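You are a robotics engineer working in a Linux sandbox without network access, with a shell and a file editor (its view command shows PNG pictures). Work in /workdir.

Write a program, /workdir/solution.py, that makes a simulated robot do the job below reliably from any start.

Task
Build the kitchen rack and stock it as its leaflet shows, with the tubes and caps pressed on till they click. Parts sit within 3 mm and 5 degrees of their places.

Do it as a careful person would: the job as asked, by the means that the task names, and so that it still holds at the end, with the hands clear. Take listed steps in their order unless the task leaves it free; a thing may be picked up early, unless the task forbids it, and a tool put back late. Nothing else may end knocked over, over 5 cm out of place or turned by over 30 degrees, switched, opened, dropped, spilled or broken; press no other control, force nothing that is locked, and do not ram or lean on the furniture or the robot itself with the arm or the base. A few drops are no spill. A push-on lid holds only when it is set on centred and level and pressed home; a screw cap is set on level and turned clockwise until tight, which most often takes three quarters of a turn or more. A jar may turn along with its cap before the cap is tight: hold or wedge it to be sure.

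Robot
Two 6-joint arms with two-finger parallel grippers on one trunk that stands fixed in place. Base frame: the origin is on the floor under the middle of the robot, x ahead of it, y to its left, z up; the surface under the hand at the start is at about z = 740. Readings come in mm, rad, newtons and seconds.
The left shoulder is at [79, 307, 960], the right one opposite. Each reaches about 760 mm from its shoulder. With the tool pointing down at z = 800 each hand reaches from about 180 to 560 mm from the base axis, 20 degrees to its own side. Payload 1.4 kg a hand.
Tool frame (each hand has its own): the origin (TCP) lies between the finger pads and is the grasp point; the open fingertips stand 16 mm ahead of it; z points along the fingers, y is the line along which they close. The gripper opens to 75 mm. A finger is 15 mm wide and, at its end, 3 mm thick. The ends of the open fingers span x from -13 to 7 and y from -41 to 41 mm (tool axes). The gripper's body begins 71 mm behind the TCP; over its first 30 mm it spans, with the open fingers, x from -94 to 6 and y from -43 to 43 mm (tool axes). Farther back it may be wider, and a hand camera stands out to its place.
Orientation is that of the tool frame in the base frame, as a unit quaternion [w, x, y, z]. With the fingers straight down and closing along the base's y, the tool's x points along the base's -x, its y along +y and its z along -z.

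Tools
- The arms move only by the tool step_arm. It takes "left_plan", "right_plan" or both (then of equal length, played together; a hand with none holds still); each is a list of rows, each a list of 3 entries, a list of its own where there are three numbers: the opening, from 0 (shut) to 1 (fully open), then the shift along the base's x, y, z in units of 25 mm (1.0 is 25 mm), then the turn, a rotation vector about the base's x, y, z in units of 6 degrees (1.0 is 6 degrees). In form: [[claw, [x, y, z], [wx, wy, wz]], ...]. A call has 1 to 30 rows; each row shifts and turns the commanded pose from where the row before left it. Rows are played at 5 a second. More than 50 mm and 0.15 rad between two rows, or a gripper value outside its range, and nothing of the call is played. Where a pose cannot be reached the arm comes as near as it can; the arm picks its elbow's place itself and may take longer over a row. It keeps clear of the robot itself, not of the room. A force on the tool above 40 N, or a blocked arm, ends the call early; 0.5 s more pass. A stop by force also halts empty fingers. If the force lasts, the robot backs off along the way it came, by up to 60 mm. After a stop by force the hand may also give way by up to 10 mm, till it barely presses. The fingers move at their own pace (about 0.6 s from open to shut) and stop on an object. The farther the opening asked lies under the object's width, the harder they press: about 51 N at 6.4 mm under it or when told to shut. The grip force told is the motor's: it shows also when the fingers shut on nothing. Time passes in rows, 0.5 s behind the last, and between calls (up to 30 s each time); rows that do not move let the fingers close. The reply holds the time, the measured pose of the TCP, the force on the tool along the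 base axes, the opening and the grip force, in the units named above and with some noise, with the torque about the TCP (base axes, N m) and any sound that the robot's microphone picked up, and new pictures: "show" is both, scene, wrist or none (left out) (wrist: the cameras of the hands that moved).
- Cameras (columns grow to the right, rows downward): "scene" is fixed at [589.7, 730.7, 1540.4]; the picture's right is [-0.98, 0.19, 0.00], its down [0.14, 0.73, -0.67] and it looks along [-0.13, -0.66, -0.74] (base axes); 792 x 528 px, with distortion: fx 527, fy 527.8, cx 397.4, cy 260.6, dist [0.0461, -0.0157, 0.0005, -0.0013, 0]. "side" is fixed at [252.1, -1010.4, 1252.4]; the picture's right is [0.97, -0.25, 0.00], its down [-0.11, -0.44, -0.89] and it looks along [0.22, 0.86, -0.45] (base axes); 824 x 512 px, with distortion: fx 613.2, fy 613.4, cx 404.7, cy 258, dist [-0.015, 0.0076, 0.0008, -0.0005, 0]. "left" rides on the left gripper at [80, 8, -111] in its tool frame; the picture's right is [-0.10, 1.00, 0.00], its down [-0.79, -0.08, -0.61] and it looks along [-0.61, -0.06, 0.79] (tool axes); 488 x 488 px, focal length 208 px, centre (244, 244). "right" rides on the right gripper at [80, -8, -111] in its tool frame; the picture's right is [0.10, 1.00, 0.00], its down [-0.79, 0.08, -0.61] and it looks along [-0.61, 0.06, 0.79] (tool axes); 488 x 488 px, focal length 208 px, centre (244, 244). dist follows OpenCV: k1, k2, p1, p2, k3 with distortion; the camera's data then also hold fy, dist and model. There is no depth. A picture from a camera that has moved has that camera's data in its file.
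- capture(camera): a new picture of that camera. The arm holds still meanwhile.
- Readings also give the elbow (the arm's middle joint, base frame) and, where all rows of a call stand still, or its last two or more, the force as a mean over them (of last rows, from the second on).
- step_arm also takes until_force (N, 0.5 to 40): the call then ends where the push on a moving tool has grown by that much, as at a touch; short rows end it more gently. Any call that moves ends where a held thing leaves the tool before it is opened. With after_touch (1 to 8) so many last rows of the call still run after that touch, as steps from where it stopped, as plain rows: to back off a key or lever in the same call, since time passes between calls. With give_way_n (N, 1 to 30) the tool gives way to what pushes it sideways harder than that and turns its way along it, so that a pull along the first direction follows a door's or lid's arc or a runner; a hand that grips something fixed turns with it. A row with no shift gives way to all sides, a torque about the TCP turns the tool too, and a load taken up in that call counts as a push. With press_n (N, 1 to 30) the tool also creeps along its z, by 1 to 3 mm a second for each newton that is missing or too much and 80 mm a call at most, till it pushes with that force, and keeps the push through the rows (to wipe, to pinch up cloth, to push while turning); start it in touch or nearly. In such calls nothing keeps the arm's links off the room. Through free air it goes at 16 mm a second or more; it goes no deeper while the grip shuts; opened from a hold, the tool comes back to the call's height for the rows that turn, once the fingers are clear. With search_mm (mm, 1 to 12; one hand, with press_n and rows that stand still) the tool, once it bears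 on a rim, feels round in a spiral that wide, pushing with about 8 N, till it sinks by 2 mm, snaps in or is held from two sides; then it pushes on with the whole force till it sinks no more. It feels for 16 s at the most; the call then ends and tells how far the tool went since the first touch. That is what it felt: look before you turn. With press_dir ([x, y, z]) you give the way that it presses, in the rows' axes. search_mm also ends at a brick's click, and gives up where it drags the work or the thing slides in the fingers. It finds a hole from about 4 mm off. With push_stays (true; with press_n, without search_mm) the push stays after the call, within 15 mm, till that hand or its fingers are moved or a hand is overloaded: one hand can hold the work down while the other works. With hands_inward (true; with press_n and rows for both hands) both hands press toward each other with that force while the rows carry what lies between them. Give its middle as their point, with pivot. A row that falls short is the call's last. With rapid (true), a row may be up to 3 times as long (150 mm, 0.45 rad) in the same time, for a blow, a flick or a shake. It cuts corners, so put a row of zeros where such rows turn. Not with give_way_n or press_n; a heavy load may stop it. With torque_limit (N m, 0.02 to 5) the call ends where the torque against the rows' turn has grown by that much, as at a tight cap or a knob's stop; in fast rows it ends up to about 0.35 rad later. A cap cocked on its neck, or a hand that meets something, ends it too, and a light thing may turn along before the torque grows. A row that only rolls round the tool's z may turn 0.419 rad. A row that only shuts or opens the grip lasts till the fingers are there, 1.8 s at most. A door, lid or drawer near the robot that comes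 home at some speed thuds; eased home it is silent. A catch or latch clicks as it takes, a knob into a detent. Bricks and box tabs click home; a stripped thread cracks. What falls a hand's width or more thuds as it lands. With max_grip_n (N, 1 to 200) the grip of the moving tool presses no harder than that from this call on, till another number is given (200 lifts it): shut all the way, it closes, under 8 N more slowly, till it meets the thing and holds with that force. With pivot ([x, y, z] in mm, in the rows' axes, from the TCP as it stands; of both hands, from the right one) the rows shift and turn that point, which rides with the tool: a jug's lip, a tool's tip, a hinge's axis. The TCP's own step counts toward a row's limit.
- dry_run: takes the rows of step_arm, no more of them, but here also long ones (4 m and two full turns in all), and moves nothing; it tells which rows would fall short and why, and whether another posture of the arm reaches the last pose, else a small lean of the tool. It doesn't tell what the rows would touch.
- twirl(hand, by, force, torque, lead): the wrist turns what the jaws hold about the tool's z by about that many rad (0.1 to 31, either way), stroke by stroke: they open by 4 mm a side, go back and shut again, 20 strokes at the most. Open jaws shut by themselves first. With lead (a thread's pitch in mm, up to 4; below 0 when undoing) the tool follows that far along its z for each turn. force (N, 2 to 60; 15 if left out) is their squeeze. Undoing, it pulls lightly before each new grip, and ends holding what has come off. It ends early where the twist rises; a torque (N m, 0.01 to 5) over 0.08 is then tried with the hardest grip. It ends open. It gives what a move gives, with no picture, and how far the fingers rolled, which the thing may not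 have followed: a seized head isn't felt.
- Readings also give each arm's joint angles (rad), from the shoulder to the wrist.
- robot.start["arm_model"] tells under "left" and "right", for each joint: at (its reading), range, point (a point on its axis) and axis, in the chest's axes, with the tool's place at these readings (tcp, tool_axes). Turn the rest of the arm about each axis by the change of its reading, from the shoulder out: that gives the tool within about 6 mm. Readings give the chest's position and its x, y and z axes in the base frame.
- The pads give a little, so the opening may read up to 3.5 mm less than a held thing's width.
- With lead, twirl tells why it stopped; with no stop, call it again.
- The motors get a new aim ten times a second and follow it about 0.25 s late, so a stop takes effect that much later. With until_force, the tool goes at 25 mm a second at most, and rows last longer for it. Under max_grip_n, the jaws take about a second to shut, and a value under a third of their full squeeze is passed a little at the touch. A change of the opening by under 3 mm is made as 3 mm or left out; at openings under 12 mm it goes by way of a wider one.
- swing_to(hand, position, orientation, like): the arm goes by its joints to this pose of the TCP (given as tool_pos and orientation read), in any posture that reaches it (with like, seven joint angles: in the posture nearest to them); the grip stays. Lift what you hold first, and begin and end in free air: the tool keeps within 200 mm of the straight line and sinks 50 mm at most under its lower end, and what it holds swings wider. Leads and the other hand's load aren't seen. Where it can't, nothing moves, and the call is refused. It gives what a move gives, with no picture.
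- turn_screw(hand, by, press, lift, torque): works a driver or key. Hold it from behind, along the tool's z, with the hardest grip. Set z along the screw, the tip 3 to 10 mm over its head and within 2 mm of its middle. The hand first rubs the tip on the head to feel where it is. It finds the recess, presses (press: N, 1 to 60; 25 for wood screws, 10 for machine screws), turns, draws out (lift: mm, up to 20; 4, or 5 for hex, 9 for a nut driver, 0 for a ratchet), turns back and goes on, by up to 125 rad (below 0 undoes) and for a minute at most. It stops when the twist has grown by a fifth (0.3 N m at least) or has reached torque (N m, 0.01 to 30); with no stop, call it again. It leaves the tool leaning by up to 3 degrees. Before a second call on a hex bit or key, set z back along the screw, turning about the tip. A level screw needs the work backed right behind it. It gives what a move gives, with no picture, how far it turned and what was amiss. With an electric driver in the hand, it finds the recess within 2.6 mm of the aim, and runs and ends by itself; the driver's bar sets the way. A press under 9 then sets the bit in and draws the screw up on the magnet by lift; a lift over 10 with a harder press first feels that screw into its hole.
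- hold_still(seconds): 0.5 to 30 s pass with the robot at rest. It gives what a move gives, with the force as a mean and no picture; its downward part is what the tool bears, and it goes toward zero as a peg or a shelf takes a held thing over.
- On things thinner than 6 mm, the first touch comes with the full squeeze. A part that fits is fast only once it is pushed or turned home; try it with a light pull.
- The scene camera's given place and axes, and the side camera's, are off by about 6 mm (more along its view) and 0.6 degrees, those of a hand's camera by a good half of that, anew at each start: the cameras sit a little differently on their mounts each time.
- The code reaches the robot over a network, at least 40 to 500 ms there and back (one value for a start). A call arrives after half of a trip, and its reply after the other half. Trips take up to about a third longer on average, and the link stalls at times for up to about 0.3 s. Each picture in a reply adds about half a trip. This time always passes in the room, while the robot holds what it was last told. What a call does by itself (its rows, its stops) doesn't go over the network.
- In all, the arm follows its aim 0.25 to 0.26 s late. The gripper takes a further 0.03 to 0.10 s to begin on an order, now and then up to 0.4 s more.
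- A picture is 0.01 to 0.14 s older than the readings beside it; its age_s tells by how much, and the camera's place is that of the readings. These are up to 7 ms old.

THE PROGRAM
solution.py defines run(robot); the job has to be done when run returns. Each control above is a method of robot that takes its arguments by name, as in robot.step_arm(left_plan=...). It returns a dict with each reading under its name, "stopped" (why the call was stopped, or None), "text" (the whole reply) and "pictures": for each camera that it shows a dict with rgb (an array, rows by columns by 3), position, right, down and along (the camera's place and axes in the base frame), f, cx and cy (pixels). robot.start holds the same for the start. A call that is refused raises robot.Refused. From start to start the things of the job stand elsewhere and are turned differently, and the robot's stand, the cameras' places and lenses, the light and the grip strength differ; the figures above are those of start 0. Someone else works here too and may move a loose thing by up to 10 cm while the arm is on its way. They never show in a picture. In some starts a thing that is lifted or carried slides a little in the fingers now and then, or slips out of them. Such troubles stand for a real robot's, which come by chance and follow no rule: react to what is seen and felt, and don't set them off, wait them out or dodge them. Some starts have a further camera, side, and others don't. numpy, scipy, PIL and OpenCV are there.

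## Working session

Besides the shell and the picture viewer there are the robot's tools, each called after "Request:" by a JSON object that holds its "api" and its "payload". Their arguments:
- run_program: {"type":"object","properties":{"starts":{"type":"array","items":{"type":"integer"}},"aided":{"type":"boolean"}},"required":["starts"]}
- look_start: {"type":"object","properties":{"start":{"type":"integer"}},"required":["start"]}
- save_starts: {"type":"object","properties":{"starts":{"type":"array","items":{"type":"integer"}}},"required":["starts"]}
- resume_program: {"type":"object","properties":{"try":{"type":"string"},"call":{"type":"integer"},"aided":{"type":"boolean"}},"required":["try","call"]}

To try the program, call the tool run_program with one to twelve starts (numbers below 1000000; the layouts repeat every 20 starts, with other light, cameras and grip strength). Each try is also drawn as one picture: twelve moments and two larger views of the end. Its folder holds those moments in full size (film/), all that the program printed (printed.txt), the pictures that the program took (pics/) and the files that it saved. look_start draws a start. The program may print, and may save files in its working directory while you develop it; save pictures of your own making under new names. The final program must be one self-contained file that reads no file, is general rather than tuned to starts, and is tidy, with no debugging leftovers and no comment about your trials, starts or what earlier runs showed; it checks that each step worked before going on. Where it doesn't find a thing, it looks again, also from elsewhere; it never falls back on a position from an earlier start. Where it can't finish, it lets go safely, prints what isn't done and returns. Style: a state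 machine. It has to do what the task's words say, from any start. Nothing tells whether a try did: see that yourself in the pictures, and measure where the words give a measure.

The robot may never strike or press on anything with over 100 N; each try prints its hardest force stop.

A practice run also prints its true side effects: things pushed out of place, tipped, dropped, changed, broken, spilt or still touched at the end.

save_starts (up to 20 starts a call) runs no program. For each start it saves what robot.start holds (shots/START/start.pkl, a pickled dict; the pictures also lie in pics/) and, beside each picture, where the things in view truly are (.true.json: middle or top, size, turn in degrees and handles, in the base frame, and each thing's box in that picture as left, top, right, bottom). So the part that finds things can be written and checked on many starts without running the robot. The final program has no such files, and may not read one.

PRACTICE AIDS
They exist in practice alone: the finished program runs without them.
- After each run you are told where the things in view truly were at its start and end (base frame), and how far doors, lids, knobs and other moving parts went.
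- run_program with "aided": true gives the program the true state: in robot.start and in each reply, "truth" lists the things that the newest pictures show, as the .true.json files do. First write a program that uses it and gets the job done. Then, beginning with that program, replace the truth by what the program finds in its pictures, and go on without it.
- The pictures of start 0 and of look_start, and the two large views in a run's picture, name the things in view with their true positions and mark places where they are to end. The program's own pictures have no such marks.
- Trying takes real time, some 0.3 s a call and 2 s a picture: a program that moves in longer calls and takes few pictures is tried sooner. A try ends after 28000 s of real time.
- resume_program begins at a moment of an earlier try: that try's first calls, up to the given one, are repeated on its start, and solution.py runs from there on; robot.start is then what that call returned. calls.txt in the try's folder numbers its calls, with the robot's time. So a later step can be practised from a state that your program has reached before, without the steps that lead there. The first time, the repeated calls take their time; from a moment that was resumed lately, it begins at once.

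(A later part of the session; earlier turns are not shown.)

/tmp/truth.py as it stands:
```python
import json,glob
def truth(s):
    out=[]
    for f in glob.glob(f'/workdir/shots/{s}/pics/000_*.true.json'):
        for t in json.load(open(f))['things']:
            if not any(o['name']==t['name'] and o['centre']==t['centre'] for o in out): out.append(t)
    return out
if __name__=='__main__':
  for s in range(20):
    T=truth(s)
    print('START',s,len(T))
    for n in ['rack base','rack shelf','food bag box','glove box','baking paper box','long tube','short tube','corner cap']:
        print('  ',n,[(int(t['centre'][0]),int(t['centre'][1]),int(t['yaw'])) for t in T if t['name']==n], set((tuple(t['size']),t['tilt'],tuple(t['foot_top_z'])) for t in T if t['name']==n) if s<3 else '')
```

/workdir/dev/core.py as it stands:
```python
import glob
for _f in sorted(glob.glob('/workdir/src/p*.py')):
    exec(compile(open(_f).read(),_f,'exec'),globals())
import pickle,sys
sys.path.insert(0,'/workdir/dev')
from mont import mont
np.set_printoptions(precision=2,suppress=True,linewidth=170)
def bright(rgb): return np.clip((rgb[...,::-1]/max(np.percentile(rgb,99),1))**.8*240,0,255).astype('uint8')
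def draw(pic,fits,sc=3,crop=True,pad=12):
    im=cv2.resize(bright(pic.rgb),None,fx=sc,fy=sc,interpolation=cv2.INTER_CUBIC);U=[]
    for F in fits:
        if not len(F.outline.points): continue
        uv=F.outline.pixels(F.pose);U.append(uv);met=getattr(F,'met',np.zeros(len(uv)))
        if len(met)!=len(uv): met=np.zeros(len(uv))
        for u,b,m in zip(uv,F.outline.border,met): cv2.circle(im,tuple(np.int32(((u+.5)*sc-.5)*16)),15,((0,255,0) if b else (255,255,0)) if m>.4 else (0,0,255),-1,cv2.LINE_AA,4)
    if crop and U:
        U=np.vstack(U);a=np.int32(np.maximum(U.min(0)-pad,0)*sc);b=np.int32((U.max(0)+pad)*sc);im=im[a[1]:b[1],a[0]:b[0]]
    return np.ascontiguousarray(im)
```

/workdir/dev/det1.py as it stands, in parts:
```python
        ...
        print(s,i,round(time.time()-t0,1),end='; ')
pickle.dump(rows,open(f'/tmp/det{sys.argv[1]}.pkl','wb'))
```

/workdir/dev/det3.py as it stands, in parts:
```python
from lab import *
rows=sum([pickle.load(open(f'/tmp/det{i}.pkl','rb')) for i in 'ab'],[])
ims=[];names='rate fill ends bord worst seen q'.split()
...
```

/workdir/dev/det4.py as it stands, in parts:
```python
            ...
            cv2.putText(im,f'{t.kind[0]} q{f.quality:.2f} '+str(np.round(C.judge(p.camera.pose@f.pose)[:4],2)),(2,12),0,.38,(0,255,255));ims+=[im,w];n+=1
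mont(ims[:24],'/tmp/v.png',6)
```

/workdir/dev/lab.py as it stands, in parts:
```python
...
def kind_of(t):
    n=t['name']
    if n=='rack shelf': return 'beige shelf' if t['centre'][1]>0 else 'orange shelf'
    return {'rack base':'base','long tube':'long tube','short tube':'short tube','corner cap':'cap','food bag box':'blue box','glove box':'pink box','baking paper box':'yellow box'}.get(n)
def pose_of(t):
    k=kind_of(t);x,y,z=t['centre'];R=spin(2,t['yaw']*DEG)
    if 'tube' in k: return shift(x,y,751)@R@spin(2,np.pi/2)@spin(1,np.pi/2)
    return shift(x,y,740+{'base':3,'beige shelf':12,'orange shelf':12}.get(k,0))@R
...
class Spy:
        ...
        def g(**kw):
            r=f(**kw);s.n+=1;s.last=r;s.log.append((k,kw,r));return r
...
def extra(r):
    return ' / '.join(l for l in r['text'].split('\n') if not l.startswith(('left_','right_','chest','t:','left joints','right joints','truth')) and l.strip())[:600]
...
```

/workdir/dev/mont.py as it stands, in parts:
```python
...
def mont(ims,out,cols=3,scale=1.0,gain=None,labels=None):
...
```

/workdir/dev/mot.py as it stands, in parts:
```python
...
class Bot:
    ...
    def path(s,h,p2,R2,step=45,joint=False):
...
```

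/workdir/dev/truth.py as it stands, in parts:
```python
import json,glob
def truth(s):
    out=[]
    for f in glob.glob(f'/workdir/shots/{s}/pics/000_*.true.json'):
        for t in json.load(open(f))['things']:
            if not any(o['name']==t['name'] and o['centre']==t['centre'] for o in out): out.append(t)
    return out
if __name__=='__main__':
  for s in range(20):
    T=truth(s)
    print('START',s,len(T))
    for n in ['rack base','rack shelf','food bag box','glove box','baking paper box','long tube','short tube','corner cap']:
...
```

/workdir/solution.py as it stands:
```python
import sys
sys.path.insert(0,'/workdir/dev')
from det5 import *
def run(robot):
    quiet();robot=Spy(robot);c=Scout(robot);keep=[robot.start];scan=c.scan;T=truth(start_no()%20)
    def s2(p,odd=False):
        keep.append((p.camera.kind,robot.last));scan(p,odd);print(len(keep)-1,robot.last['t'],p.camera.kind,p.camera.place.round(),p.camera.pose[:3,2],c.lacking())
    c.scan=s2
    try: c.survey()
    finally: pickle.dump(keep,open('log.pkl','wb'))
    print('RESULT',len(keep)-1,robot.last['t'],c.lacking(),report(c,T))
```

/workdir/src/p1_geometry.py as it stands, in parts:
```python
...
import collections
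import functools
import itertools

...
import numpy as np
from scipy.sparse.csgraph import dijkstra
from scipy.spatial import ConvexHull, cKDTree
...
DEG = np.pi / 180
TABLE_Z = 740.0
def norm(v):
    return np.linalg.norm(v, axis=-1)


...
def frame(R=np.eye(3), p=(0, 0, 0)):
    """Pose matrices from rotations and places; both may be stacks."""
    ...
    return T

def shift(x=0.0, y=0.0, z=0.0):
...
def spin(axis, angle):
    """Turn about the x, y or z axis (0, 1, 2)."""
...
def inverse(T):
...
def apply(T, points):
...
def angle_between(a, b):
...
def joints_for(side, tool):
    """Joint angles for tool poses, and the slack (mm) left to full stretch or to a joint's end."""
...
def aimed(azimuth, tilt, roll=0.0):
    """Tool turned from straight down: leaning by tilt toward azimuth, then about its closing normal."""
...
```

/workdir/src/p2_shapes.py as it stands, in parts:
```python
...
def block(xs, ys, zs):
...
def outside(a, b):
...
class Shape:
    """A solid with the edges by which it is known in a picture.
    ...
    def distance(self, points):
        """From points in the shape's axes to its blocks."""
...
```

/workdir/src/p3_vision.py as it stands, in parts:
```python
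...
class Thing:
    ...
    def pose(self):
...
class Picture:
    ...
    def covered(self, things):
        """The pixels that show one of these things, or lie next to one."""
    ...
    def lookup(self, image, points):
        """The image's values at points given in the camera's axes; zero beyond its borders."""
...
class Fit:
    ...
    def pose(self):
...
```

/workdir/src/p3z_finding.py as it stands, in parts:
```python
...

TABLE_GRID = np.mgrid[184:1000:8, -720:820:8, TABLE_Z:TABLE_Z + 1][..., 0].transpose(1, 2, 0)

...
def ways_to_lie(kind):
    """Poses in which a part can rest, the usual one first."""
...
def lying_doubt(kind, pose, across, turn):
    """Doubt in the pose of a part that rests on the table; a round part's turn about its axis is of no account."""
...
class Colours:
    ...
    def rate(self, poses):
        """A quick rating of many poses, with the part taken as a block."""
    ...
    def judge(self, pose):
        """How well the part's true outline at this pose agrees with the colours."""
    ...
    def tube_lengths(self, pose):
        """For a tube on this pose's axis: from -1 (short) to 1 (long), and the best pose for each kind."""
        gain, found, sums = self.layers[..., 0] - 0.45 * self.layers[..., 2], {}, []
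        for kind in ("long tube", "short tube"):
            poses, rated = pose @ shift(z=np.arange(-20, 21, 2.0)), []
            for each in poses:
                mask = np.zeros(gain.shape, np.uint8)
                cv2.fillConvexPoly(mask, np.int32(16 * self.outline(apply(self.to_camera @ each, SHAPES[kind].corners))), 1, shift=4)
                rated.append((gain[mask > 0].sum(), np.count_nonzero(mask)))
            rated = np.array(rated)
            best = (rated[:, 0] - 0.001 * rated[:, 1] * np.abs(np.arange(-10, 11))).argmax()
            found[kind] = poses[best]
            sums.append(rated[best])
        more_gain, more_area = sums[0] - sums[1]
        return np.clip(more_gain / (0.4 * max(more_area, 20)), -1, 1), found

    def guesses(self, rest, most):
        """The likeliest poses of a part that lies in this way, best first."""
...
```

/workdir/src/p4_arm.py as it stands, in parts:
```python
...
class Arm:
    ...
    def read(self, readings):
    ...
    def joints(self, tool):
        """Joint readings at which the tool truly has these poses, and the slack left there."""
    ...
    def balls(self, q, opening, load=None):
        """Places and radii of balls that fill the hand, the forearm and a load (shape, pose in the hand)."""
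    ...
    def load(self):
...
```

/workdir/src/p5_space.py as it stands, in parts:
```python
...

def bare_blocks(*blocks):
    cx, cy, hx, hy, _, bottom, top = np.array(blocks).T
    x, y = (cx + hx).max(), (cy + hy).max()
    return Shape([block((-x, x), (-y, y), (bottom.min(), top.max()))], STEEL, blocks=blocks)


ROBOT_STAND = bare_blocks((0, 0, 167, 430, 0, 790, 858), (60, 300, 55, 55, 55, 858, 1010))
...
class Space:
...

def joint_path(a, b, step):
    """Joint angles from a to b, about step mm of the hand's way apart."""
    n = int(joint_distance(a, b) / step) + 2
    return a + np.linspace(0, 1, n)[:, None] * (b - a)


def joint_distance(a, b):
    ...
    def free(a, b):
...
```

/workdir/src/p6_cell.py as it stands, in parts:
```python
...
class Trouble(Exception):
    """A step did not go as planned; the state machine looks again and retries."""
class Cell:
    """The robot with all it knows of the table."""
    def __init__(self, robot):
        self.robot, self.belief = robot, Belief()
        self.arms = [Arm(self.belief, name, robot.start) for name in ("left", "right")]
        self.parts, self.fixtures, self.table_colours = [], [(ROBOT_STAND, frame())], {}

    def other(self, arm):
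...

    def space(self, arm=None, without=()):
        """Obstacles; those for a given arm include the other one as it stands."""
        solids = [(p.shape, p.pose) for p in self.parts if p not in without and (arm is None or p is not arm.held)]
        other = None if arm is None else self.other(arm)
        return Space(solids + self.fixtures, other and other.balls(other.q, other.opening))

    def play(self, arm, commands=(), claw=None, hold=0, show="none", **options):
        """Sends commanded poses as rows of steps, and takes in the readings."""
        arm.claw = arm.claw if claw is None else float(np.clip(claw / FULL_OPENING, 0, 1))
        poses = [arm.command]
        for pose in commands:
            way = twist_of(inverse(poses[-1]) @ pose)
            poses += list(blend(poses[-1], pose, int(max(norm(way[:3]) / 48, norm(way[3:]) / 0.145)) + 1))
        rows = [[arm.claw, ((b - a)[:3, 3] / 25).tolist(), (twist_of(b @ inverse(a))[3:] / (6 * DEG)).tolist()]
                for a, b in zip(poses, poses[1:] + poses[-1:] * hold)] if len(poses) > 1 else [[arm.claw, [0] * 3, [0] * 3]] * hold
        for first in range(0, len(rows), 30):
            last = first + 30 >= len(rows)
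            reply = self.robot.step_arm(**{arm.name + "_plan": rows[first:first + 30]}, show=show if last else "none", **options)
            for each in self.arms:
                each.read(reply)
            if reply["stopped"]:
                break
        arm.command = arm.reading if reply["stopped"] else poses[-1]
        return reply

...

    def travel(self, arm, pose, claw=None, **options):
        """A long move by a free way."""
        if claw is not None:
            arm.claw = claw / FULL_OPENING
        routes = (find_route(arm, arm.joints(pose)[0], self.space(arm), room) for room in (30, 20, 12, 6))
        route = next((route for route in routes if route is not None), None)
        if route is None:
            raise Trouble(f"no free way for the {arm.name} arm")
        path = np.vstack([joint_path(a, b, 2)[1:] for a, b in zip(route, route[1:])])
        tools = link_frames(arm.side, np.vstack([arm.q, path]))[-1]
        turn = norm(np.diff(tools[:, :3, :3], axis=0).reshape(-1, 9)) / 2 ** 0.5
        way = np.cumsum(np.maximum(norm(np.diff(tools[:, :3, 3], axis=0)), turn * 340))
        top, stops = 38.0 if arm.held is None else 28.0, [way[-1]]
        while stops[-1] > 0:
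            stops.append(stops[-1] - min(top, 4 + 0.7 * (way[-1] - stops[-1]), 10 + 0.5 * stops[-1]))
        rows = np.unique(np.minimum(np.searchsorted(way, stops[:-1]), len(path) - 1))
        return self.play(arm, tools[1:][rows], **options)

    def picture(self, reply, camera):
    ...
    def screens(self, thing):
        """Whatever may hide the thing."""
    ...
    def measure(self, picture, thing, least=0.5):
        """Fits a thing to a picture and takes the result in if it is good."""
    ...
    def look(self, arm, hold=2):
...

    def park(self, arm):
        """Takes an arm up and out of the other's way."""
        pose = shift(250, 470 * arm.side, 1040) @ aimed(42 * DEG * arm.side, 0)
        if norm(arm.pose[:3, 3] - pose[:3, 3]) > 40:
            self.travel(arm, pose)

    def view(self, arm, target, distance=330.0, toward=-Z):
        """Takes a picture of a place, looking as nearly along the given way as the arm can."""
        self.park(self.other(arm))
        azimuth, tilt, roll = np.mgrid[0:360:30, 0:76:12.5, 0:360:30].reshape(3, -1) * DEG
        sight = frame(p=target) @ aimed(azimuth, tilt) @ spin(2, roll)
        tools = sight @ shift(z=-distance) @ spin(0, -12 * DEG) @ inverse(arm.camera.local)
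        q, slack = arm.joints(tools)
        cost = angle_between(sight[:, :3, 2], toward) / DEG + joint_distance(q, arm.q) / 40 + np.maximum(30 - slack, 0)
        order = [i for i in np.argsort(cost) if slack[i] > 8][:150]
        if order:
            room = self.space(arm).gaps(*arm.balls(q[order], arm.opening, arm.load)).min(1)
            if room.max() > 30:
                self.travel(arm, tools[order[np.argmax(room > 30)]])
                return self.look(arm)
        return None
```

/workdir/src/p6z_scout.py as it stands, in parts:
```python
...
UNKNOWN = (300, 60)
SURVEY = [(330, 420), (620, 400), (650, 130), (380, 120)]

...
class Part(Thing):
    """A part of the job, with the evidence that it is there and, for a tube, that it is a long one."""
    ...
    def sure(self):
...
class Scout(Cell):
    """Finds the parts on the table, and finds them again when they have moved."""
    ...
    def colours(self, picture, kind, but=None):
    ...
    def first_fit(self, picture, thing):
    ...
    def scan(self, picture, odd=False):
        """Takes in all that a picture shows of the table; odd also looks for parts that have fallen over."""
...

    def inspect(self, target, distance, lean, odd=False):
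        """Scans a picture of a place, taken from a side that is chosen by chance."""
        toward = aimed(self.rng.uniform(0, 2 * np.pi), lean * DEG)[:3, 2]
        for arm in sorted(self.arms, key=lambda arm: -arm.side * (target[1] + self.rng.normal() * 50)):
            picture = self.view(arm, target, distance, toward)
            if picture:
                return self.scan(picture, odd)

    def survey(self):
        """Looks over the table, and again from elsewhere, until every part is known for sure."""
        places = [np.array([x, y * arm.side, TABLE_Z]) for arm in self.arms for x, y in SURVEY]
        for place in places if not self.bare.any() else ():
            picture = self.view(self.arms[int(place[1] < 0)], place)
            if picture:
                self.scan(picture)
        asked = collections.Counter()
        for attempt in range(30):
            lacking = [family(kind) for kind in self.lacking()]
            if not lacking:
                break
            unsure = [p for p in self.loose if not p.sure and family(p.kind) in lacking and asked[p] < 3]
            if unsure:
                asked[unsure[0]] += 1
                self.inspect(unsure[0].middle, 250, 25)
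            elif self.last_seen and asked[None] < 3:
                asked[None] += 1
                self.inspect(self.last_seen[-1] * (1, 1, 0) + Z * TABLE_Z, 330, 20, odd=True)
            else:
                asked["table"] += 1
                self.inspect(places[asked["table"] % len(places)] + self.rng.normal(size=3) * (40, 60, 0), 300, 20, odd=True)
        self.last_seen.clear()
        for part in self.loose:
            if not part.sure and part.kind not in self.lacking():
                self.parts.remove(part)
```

View /workdir/runs/019_start10/film.png

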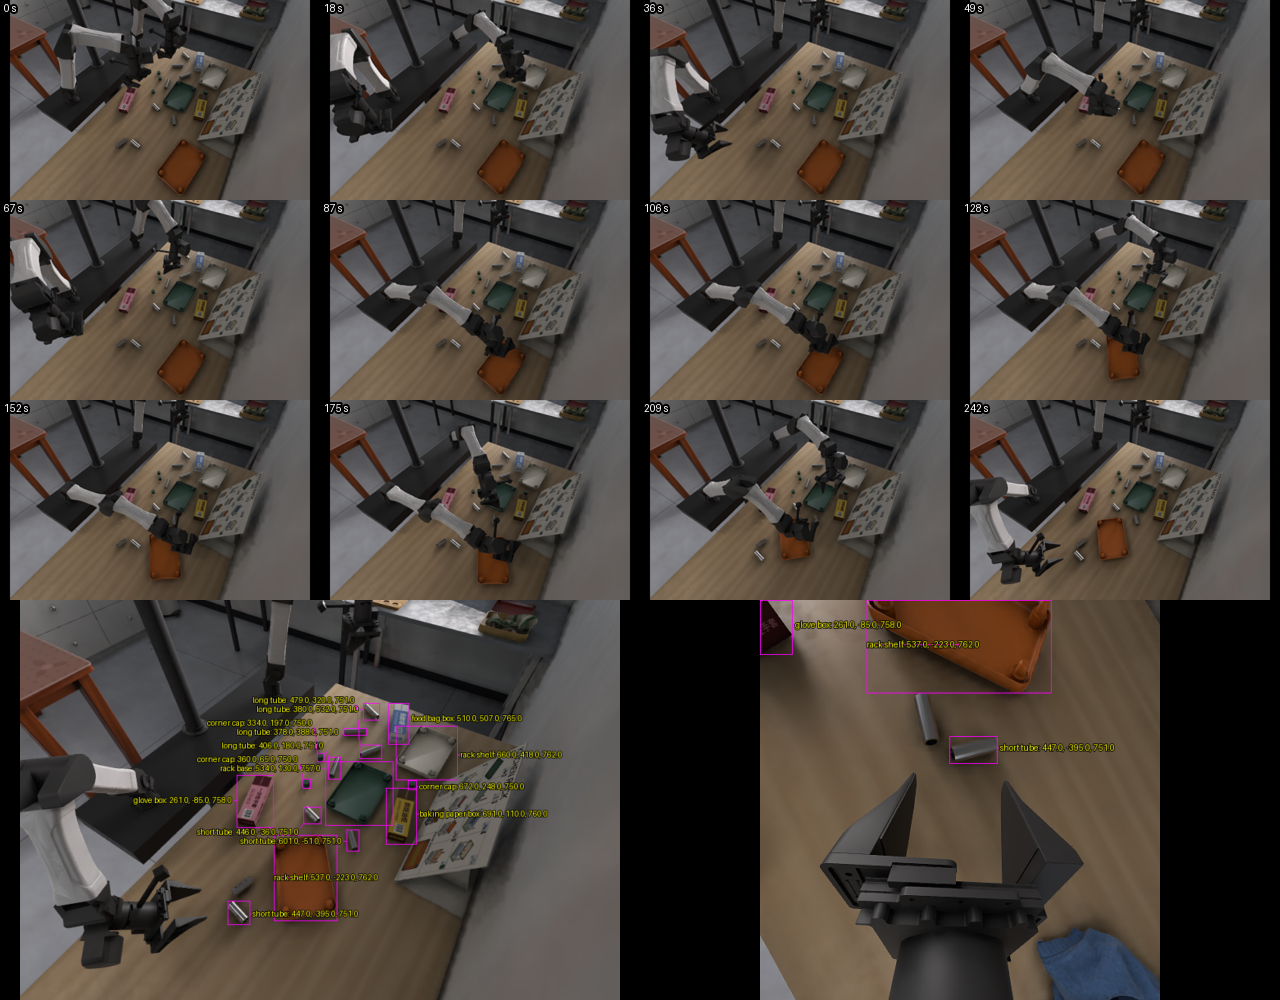

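```bash
cd /workdir/dev; cat > /tmp/v.py <<'E'
import sys;sys.path.insert(0,'/workdir/dev')
from lab import *
k=pickle.load(open('/workdir/runs/019_start10/log.pkl','rb'))
class Rb: start=k[0]
c=Cell(Rb);R=c.arms[1]
for i in (7,8,11,12,13,14,15,16,18,22):
    n,r=k[i];R.read(r);P,rad=R.balls(R.q,75)
    print(i,r['t'],r['stopped'],R.reading[:3,3],'z',R.reading[:3,2],'x',R.reading[:3,0],'q',R.q,np.array(r['right_joint angles']),'F',R.force,'low',(P[:,2]-rad).min().round(),extra(r)[:200])
E
python /tmp/v.py | sed 's/  */ /g'; sed -n 28,50p ../runs/019_start10/calls.txt | tr '\n' ';'; ls ../runs/019_start10/film; cat ../runs/019_start10/printed.txt | head
```

```text
7 45.0 None [ 612.2 -162.9 891. ] z [ 0.29 0.62 -0.73] x [-0.09 0.78 0.62] q [0. 0.96 1.08 0.73 0.91 1.72] [0. 0.96 0. 1.08 0.73 0.91 1.72] F [-1.68 0.1 1.26] low 858.0 
8 50.0 None [ 429.6 -123.1 923.3] z [-0.25 0.39 -0.88] x [-0.33 0.82 0.46] q [0.17 0.73 1.21 1.39 1.12 1.29] [0.17 0.73 0. 1.22 1.39 1.12 1.29] F [ 7.21 0.52 -0.22] low 905.0 
11 76.7 None [ 720.7 -204.5 816. ] z [ 0.64 0.06 -0.76] x [-0.06 1. 0.02] q [0.08 1.19 0.86 0.39 1.56 1.6 ] [0.07 1.19 0. 0.86 0.39 1.56 1.59] F [-10.66 -1.02 1.29] low 780.0 
12 79.6 None [ 744.6 -185.5 809. ] z [ 0.65 0.06 -0.76] x [-0.08 1. 0.01] q [0.1 1.48 0.3 0.65 1.57 1.6 ] [0.1 1.49 0. 0.29 0.65 1.58 1.59] F [ 2.71 0.31 -2.61] low 774.0 
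13 82.6 None [ 746.7 -185.5 807.7] z [ 0.66 0.06 -0.75] x [-0.07 1. 0.02] q [0.1 1.49 0.31 0.63 1.58 1.6 ] [0.1 1.49 0. 0.29 0.64 1.58 1.61] F [ 1.31 -0.15 -1.72] low 773.0 
14 86.8 None [ 740.3 -188.6 809.7] z [ 0.65 0.09 -0.76] x [-0.1 0.99 0.04] q [0.09 1.39 0.49 0.55 1.54 1.59] [0.09 1.39 0. 0.5 0.55 1.54 1.59] F [-5.73 -0.19 -0.2 ] low 773.0 
15 94.5 None [ 714.6 -177.3 826.5] z [ 0.65 0.12 -0.75] x [-0.09 0.99 0.08] q [0.11 1.15 0.92 0.35 1.52 1.64] [0.1 1.15 0. 0.92 0.35 1.52 1.64] F [-8.13 -1.37 0.86] low 790.0 
16 101.9 None [ 746.8 -155.7 808. ] z [ 0.67 0.15 -0.73] x [-0.09 0.99 0.12] q [0.13 1.46 0.38 0.54 1.51 1.69] [0.13 1.47 0. 0.38 0.55 1.51 1.68] F [ 4.27 1.36 -1.24] low 772.0 
18 113.3 None [ 620.3 -205.2 836.5] z [ 0.29 0.33 -0.9 ] x [-0.56 0.82 0.12] q [0.01 1.15 0.72 0.95 1.24 1.06] [0.01 1.15 0. 0.72 0.95 1.24 1.06] F [-7.93 0.6 -0.15] low 806.0 
22 144.4 None [ 709.6 -129.4 782.3] z [ 0.51 0.37 -0.78] x [-0.23 0.93 0.3 ] q [0.12 1.57 0.25 0.71 1.25 1.65] [0.12 1.54 0. 0.3 0.68 1.25 1.65] F [ 3.39 0.3 -3.22] low 749.0 
28 78.6 s step_arm;29 79.6 s step_arm;30 81.6 s step_arm;31 82.6 s step_arm;32 84.4 s step_arm;33 85.8 s step_arm;34 86.8 s step_arm;35 88.7 s step_arm;36 90.1 s step_arm;37 93.5 s step_arm;38 94.5 s step_arm;39 98.5 s step_arm;40 99.6 s step_arm;41 101.0 s step_arm;42 101.9 s step_arm;43 104.5 s step_arm;44 105.5 s step_arm;45 106.5 s step_arm;46 110.1 s step_arm;47 112.3 s step_arm;48 113.3 s step_arm;49 116.4 s step_arm;50 120.6 s step_arm;00_0s.png
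01_18s.png
02_36s.png
03_49s.png
04_67s.png
05_87s.png
06_106s.png
07_128s.png
08_152s.png
09_175s.png
10_209s.png
11_242s.png
```

```bash
cd /workdir/dev; cat > det9.py <<'E'
from det5 import *
rows=[];ims=[]
for s in map(int,sys.argv[2:]):
    k=pickle.load(open(f'/workdir/runs/019_start{s}/log.pkl','rb'))
    class Rb: start=k[0]
    c=Scout(Rb);T=truth(s%20)
    for t in T:
        kk=kind_of(t)
        if kk: p=Part(c.belief,kk,pose_of(t));p.put(p.local,lying_doubt(kk,p.local,1,1));c.parts.append(p)
    for i in range(1,9):
        n,r=k[i]
        for a in c.arms: a.read(r)
        p=c.picture(r,c.arms[n=='right'].camera)
        for t in sorted(c.parts,key=lambda t:-t.shape.radius)[:6]: c.measure(p,t)
        for t in c.parts:
            f=Fit(p,t,c.screens(t))
            if f.count==0 or norm(f.pose[:3,3])>620: continue
            C=c.colours(p,t.kind,t);v=C.judge(p.camera.pose@f.pose)
            if v.in_view<.6: continue
            G=C.guesses(ways_to_lie(t.kind)[0],3);G=[g for g in G if norm(g[1][:3,3]-t.place)<30]
            q2=0
            if G:
                c.probe.shape=t.shape;c.probe.put(G[0][1],lying_doubt(t.kind,G[0][1],*UNKNOWN));q2=c.first_fit(p,c.probe).quality
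            vote=C.tube_lengths(t.pose)[0] if 'tube' in t.kind else 0
            rows.append((t.kind,s,i,f.quality,*v,C.rate(t.pose[None])[0],q2,vote,norm(f.pose[:3,3])))
            if t.kind=='orange shelf' and len(ims)<6: ims.append(cv2.resize(draw(p,[f],2),(300,300)));cv2.putText(ims[-1],f'{f.quality:.2f} {q2:.2f} {v.worst_filled:.2f}',(3,14),0,.5,(255,255,255))
pickle.dump((rows,ims),open(f'/tmp/det{sys.argv[1]}.pkl','wb'))
E
cat > det10.py <<'E'
from lab import *
D=[pickle.load(open(f'/tmp/det{i}.pkl','rb')) for i in 'ab'];rows=D[0][0]+D[1][0]
print('q filled wfill wborder view rate q2 vote dist : 5/25/50 pct')
for k in SHAPES:
    A=np.array([r[3:] for r in rows if r[0]==k]);print(k,len(A),*['/'.join(f'{x:.2f}'.replace('0.','.') for x in np.percentile(A[:,j],(5,25,50) if (j,k)!=(7,'short tube') else (95,75,50))) for j in range(8)])
mont(D[0][1][:5]+D[1][1][:5],'/tmp/v.png',5)
E
export OMP_NUM_THREADS=1 OPENBLAS_NUM_THREADS=1; (python det9.py a 4 8 10 11 & python det9.py b 16 5 15 17; wait); python det10.py
```

```text
q filled wfill wborder view rate q2 vote dist : 5/25/50 pct
base 23 .80/.85/.88 .75/.85/.87 .71/.82/.85 .60/.73/.80 .71/.83/.90 .47/.55/.61 .29/.84/.88 .00/.00/.00
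beige shelf 11 .85/.87/.90 .88/.92/.94 .85/.91/.94 .71/.87/.89 .65/.74/.92 .45/.54/.63 .00/.86/.89 .00/.00/.00
orange shelf 9 .75/.78/.79 .82/.85/.86 .78/.82/.83 .43/.47/.52 .63/.65/.87 .34/.37/.43 .00/.72/.75 .00/.00/.00
long tube 59 .46/.53/.62 .69/.73/.78 .40/.52/.64 .40/.65/.81 .71/1.00/1.00 .41/.56/.61 .00/.00/.00 -.13/.31/.55
short tube 51 .47/.53/.61 .64/.72/.78 .23/.44/.57 .65/.77/.88 .62/.97/1.00 .35/.59/.64 .00/.00/.00 .02/-.49/-.95
cap 50 .81/.88/.90 .54/.71/.80 .42/.53/.67 .74/.89/.94 .86/1.00/1.00 .34/.52/.62 .00/.00/.92 .00/.00/.00
blue box 12 .69/.84/.87 .60/.67/.72 .55/.61/.65 .33/.56/.74 .62/.75/.91 .24/.37/.43 .86/.90/.95 .00/.00/.00
pink box 13 .77/.84/.87 .83/.84/.85 .51/.65/.71 .32/.58/.69 .64/.80/.91 .26/.38/.46 .69/.88/.90 .00/.00/.00
yellow box 19 .77/.82/.86 .72/.78/.80 .55/.61/.65 .19/.25/.52 .70/.79/.91 .30/.34/.38 .58/.85/.90 .00/.00/.00
```

View /tmp/v.png

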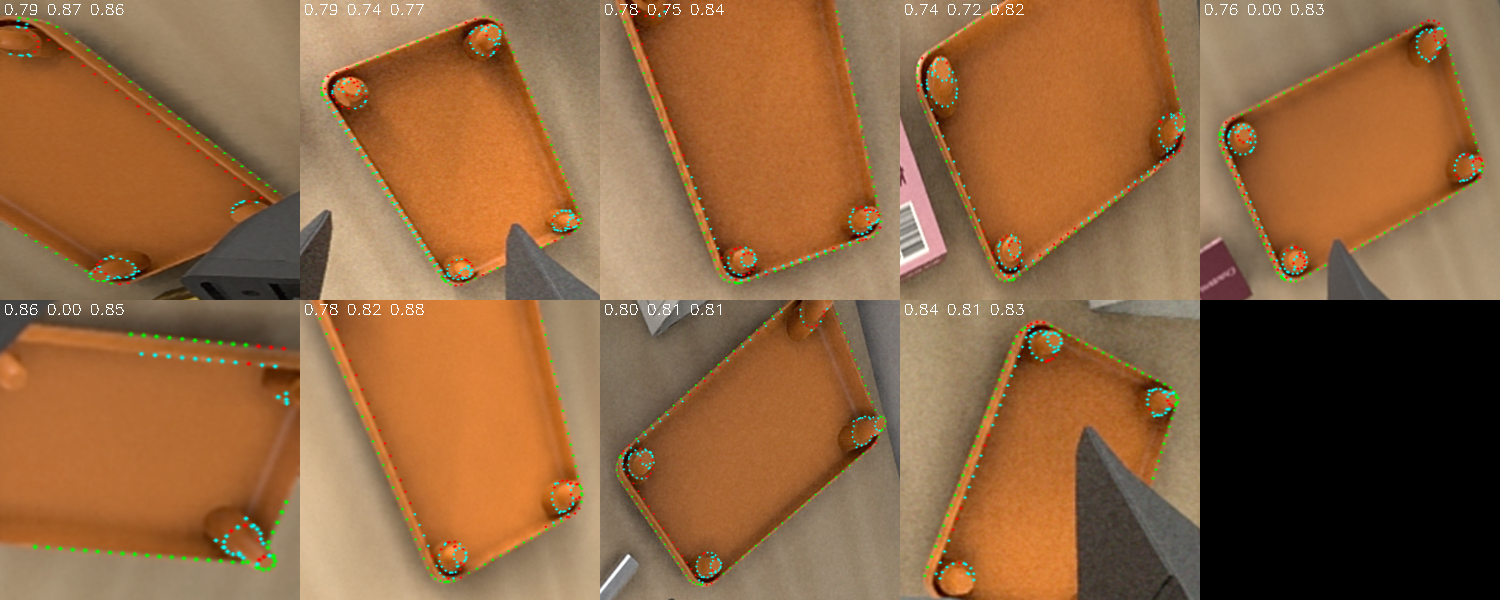

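```bash
cd /workdir/dev; cat > cov0.py <<'E'
from lab import *
class Rb: start=pickle.load(open('/workdir/shots/0/start.pkl','rb'))
c=Cell(Rb);L=c.arms[0];p=c.picture(Rb.start,L.camera);free=~p.covered([L.fingers]);free[400:]=0
d=cv2.distanceTransform(np.uint8(np.pad(free,1)),cv2.DIST_L2,3)[1:-1,1:-1]
G=np.mgrid[220:840:20,-660:661:20,750:751][...,0].transpose(1,2,0)
need=np.where((G[...,0]>560)&(abs(G[...,1])<560),90,45)
W=1.*~((G[...,0]>740)&(abs(G[...,1])<150))*np.where(abs(G[...,1])>570,.4,1)
C=[];S=[]
for x,y,z,az,t in itertools.product(range(250,651,50),range(50,551,75),(960,1010,1060),range(-60,61,30),(-20,-10,0,10,20)):
    T=shift(x,y,z)@aimed(az*DEG,t*DEG)
    if joints_for(1,T)[1]<25 or x<330 and y<150: continue
    loc=apply(inverse(T@L.camera.local),G);m=p.lookup(d,loc)*loc[...,2]/208
    eye=(T@L.camera.local)[:3,3];r=norm(loc);inc=(eye[2]-750)/r
    C.append((x,y,z,az,t));S.append(np.clip(m/need,0,1)**2*np.clip((600-r)/130,0,1)*np.clip((inc-.45)/.25,0,1))
S=np.array(S);S=S+S[:,:,::-1];print(len(S))
u=lambda n:((1-np.exp(-n*.9))*W).sum((-1,-2))/W.sum()
for N in (3,4,5):
    ch=list(np.random.default_rng(0).integers(0,len(S),N))
    for it in range(4*N):
        rest=sum(S[j] for k,j in enumerate(ch) if k!=it%N);ch[it%N]=u(S+rest).argmax()
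    n=sum(S[j] for j in ch);print(N,u(n).round(3),[C[j] for j in ch],'>=1.5:',((n>1.5)*W).sum()/W.sum())
    print(np.round(n[::4,33::4],1)) if N>3 else 0
E
python cov0.py
```

```text
809
3 0.638 [(300, 275, 1010, 0, 10), (500, 275, 1010, 0, 20), (300, 350, 1010, 0, 10)] >=1.5: 0.5298743855816493
4 0.732 [(500, 275, 1010, 0, 20), (500, 350, 1010, 30, 20), (300, 350, 1010, 0, 10), (300, 200, 1010, 0, 10)] >=1.5: 0.700382304751502
[[2.  1.9 2.  1.8 1.4 0.9 0.4 0.1 0. ]
 [2.8 3.  2.2 2.  2.  2.  2.  1.  1. ]
 [2.9 2.8 2.4 2.  2.  2.  2.  2.5 1.5]
 [2.4 2.4 3.1 2.4 2.3 3.1 2.3 2.1 1.5]
 [2.  1.6 2.4 3.  2.8 3.2 2.2 2.5 0.9]
 [1.4 1.3 2.3 2.2 2.3 2.1 1.9 1.7 0.7]
 [0.6 0.7 1.3 2.  1.3 1.3 1.5 0.5 0.1]
 [0.1 0.2 0.4 1.  0.3 0.1 0.4 0.2 0. ]]
5 0.797 [(500, 275, 1010, 0, 20), (500, 275, 1010, 30, 20), (300, 350, 1010, 0, 10), (300, 275, 1010, 0, 10), (500, 350, 1010, -30, 20)] >=1.5: 0.7825232113599128
[[0.9 1.6 2.  2.  1.8 1.1 0.5 0.1 0. ]
 [2.8 2.3 2.  2.  2.  2.  2.  2.  1. ]
 [3.3 3.3 3.  3.  2.  2.1 3.  2.6 1.2]
 [2.5 3.6 3.3 3.6 4.5 2.8 2.6 2.4 1.1]
 [2.9 2.7 3.1 4.  4.7 3.8 3.  2.4 0.4]
 [1.5 2.3 2.4 3.3 3.5 3.1 2.3 2.2 0.4]
 [0.9 1.5 1.7 2.7 2.  2.2 1.7 1.3 0.1]
 [0.3 0.4 0.7 0.8 0.3 0.8 0.8 0.5 0. ]]
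```

```bash
cd /workdir; python - <<'E'
p='src/p6z_scout.py';s=open(p).read()
s=s.replace("SURVEY = [(330, 420), (620, 400), (650, 130), (380, 120)]","OVERVIEWS = [(300, 380, 20, 10), (480, 380, 25, 22), (500, 230, -20, 25), (320, 180, -15, 8)]")
old=s[s.index('    def inspect('):s.index('        asked = collections.Counter()')]
new='''    def inspect(self, target, distance, lean, odd=False):
        """Scans a picture of a place, taken from a side that is chosen by chance."""
        toward = aimed(self.rng.uniform(0, 2 * np.pi), lean * DEG)[:3, 2]
        for arm in sorted(self.arms, key=lambda arm: -arm.side * (target[1] + self.rng.normal() * 50)):
            with contextlib.suppress(Trouble):
                return self.scan(self.view(arm, target, distance, toward), odd)

    def overview(self):
        """Scans the whole table from above."""
        for arm, (x, y, azimuth, tilt) in itertools.product(self.arms, OVERVIEWS):
            with contextlib.suppress(Trouble):
                self.park(self.other(arm))
                self.travel(arm, shift(x, y * arm.side, 1005) @ aimed(azimuth * arm.side * DEG, tilt * DEG))
                self.scan(self.look(arm))

    def survey(self):
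        """Looks again, and from elsewhere, until every part is known for sure."""
        places = [np.array([x, y, TABLE_Z]) for y in (420, 150, -420, -150) for x in (360, 620)]
'''
s=s.replace(old,new)
s=s.replace("self.inspect(unsure[0].middle, 250, 25)","self.inspect(unsure[0].middle, 290, 20)").replace("(40, 60, 0), 300, 20","(40, 60, 0), 330, 20")
open(p,'w').write(s)
p='src/p1_geometry.py';s=open(p).read()
s=s.replace('import functools\n','import contextlib\nimport functools\n');open(p,'w').write(s)
p='src/p3z_finding.py';s=open(p).read()
s=s.replace("- 0.45 * self.layers[..., 2]","- 0.33 * self.layers[..., 2]").replace("(0.4 * max(more_area, 20))","(0.33 * max(more_area, 20))");open(p,'w').write(s)
p='src/p5_space.py';s=open(p).read()
old=s[s.index('def bare_blocks'):s.index('def joint_path')]
new='''ROBOT_STAND = Shape([block((-167, 167), (-430, 430), (790, 1010))], STEEL,
                    blocks=[(0, 0, 167, 430, 0, 790, 858), (60, 300, 55, 55, 55, 858, 1010)])
UNSEEN_TOP = TABLE_Z + 300


def on_grid(grid, places):
    """The values of a grid over the table, under these places."""
    at = (places[..., :2] - TABLE_GRID[0, 0, :2]) / GRID_STEP
    return map_coordinates(grid, np.moveaxis(at, -1, 0), order=1, mode="nearest")


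class Space:
    """What an arm has to keep clear of: a floor, solids given as (shape, pose), the other arm's balls,
    and what may stand where the table was not seen, given as a grid of distances."""

    def __init__(self, solids, other_arm=None, to_unseen=None, floor=TABLE_Z):
        self.solids = [(shape, inverse(pose)) for shape, pose in solids]
        self.other, self.to_unseen, self.floor = other_arm, to_unseen, floor

    def gaps(self, places, radii, table=True, within=40.0):
        """Each ball's distance from the nearest obstacle, where that is under the given reach."""
        flat = places.reshape(-1, 3)
        size = np.broadcast_to(radii, places.shape[:-1]).ravel()
        nearest = flat[:, 2] - self.floor if table else np.full(len(flat), np.inf)
        low, high = flat.min(0) - within - size.max(), flat.max(0) + within + size.max()
        for shape, to_shape in self.solids:
            centre = -to_shape[:3, 3] @ to_shape[:3, :3]
            if norm(centre - np.clip(centre, low, high)) < shape.radius:
                local = flat @ to_shape[:3, :3].T + to_shape[:3, 3]
                near = np.flatnonzero(np.maximum(shape.low - local, local - shape.high).max(1) < within + size)
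                nearest[near] = np.minimum(nearest[near], shape.distance(local[near]))
        if self.to_unseen is not None:
            nearest = np.minimum(nearest, outside(on_grid(self.to_unseen, flat), flat[:, 2] - UNSEEN_TOP))
        if self.other is not None:
            centres, sizes = self.other
            far, which = cKDTree(centres).query(flat, 3, distance_upper_bound=within + 110)
            nearest = np.minimum(nearest, (far - np.append(sizes, 0)[which]).min(1) - 15)
        return np.minimum(nearest - size, within).reshape(places.shape[:-1])


'''
s=s.replace(old,new);open(p,'w').write(s)
p='src/p1_geometry.py';s=open(p).read()
s=s.replace('from scipy.sparse','from scipy.ndimage import distance_transform_edt, map_coordinates\nfrom scipy.sparse');open(p,'w').write(s)
p='src/p3z_finding.py';s=open(p).read()
s=s.replace("TABLE_GRID = np.mgrid[184:1000:8, -720:820:8,","GRID_STEP = 8\nTABLE_GRID = np.mgrid[184:1000:GRID_STEP, -760:820:GRID_STEP,");open(p,'w').write(s)

p='src/p6_cell.py';s=open(p).read()
s=s.replace('''        self.parts, self.fixtures, self.table_colours = [], [(ROBOT_STAND, frame())], {}
''','''        self.parts, self.table_colours, self.sounds = [], {}, []
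        self.to_unseen, self.floor = None, TABLE_Z
''')
old=s[s.index('    def space(self'):s.index('    def play(')]
new='''    def space(self, arm=None, without=(), more=()):
        """Obstacles; those for a moving arm include the other one as it stands."""
        solids = [(p.shape, p.pose) for p in self.parts if p not in without and (arm is None or p is not arm.held)]
        other = arm and self.other(arm)
        return Space([*solids, *more, (ROBOT_STAND, frame())], other and other.balls(other.q, other.opening), self.to_unseen, self.floor)

'''
s=s.replace(old,new)
s=s.replace('''                each.read(reply)
''','''                each.read(reply)
            self.sounds.append(str(reply.get("heard", "")))
''')
s=s.replace('''        return self.play(arm, tools[1:][rows], **options)
''','''        if self.play(arm, tools[1:][rows])["stopped"]:
            raise Trouble(f"the {arm.name} arm was stopped on its way")
''').replace("def travel(self, arm, pose, claw=None, **options)","def travel(self, arm, pose, claw=None)")
old=s[s.index('\n\n\n    def park('):]
new='''
    def park(self, arm):
        """Takes an arm up and out of the other's way."""
        pose = shift(250, 470 * arm.side, 1040) @ aimed(42 * DEG * arm.side, 0)
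        if norm(arm.pose[:3, 3] - pose[:3, 3]) > 40:
            self.travel(arm, pose)

    def view(self, arm, target, distance, toward):
        """Takes a picture of a place from well above the table, looking as nearly along the given way as the arm can."""
        azimuth, tilt, roll = np.mgrid[0:360:30, 0:61:10, 0:360:30].reshape(3, -1) * DEG
        sight = frame(p=target) @ aimed(azimuth, tilt) @ spin(2, roll)
        tools = sight @ shift(z=-distance) @ spin(0, -22 * DEG) @ inverse(arm.camera.local)
        q, slack = arm.joints(tools)
        cost = angle_between(sight[:, :3, 2], toward) / DEG + joint_distance(q, arm.q) / 40 + 12 * np.abs(q[:, 5])
        order = [i for i in np.argsort(cost) if slack[i] > 15 and tools[i, 2, 3] > TABLE_Z + 120][:150]
        if order:
            self.park(self.other(arm))
            places, radii = arm.balls(q[order], FULL_OPENING, arm.load)
            free = (self.space(arm).gaps(places, radii) > 25).all(1) & (places[..., 2] - radii > TABLE_Z + 95).all(1)
            if free.any():
                self.travel(arm, tools[order[free.argmax()]], FULL_OPENING if arm.held is None else None)
                return self.look(arm)
        raise Trouble(f"the {arm.name} arm can't look there")
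'''
s=s.replace(old,new);open(p,'w').write(s)
E
cat >> src/p6z_scout.py <<'E'

    def map_table(self):
        """Works out how far each place is from where the table has not been seen, and from where something may stand."""
        covered = Space([(p.shape, p.pose) for p in self.parts]).gaps(TABLE_GRID + 14 * Z, 0, table=False) < 12
        self.bare = np.maximum(self.bare, covered)
        doubtful = cv2.morphologyEx(np.uint8(self.bare < 0.45), cv2.MORPH_OPEN, np.ones((6, 6), np.uint8)) > 0
        self.to_edge = distance_transform_edt(~doubtful) * GRID_STEP
        far = doubtful & ((TABLE_GRID[..., 0] > 600) | (np.abs(TABLE_GRID[..., 1]) > 620))
        self.to_unseen = (distance_transform_edt(~far) - distance_transform_edt(far)) * GRID_STEP + 20
E
sed -i 's/    try: c.survey()/    c.floor=TABLE_Z+60\n    try: c.overview();c.survey();c.map_table();cv2.imwrite("bare.png",np.hstack([c.bare*255,c.to_edge*2,c.to_unseen+60])[::-1,::-1].clip(0,255))/' solution.py; sed -i "s/,c.lacking())$/,[k[:7] for k in c.lacking()])/" solution.py; cat solution.py | tail -5
```

```text
    c.scan=s2
    c.floor=TABLE_Z+60
    try: c.overview();c.survey();c.map_table();cv2.imwrite("bare.png",np.hstack([c.bare*255,c.to_edge*2,c.to_unseen+60])[::-1,::-1].clip(0,255))
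    finally: pickle.dump(keep,open('log.pkl','wb'))
    print('RESULT',len(keep)-1,robot.last['t'],c.lacking(),report(c,T))
```

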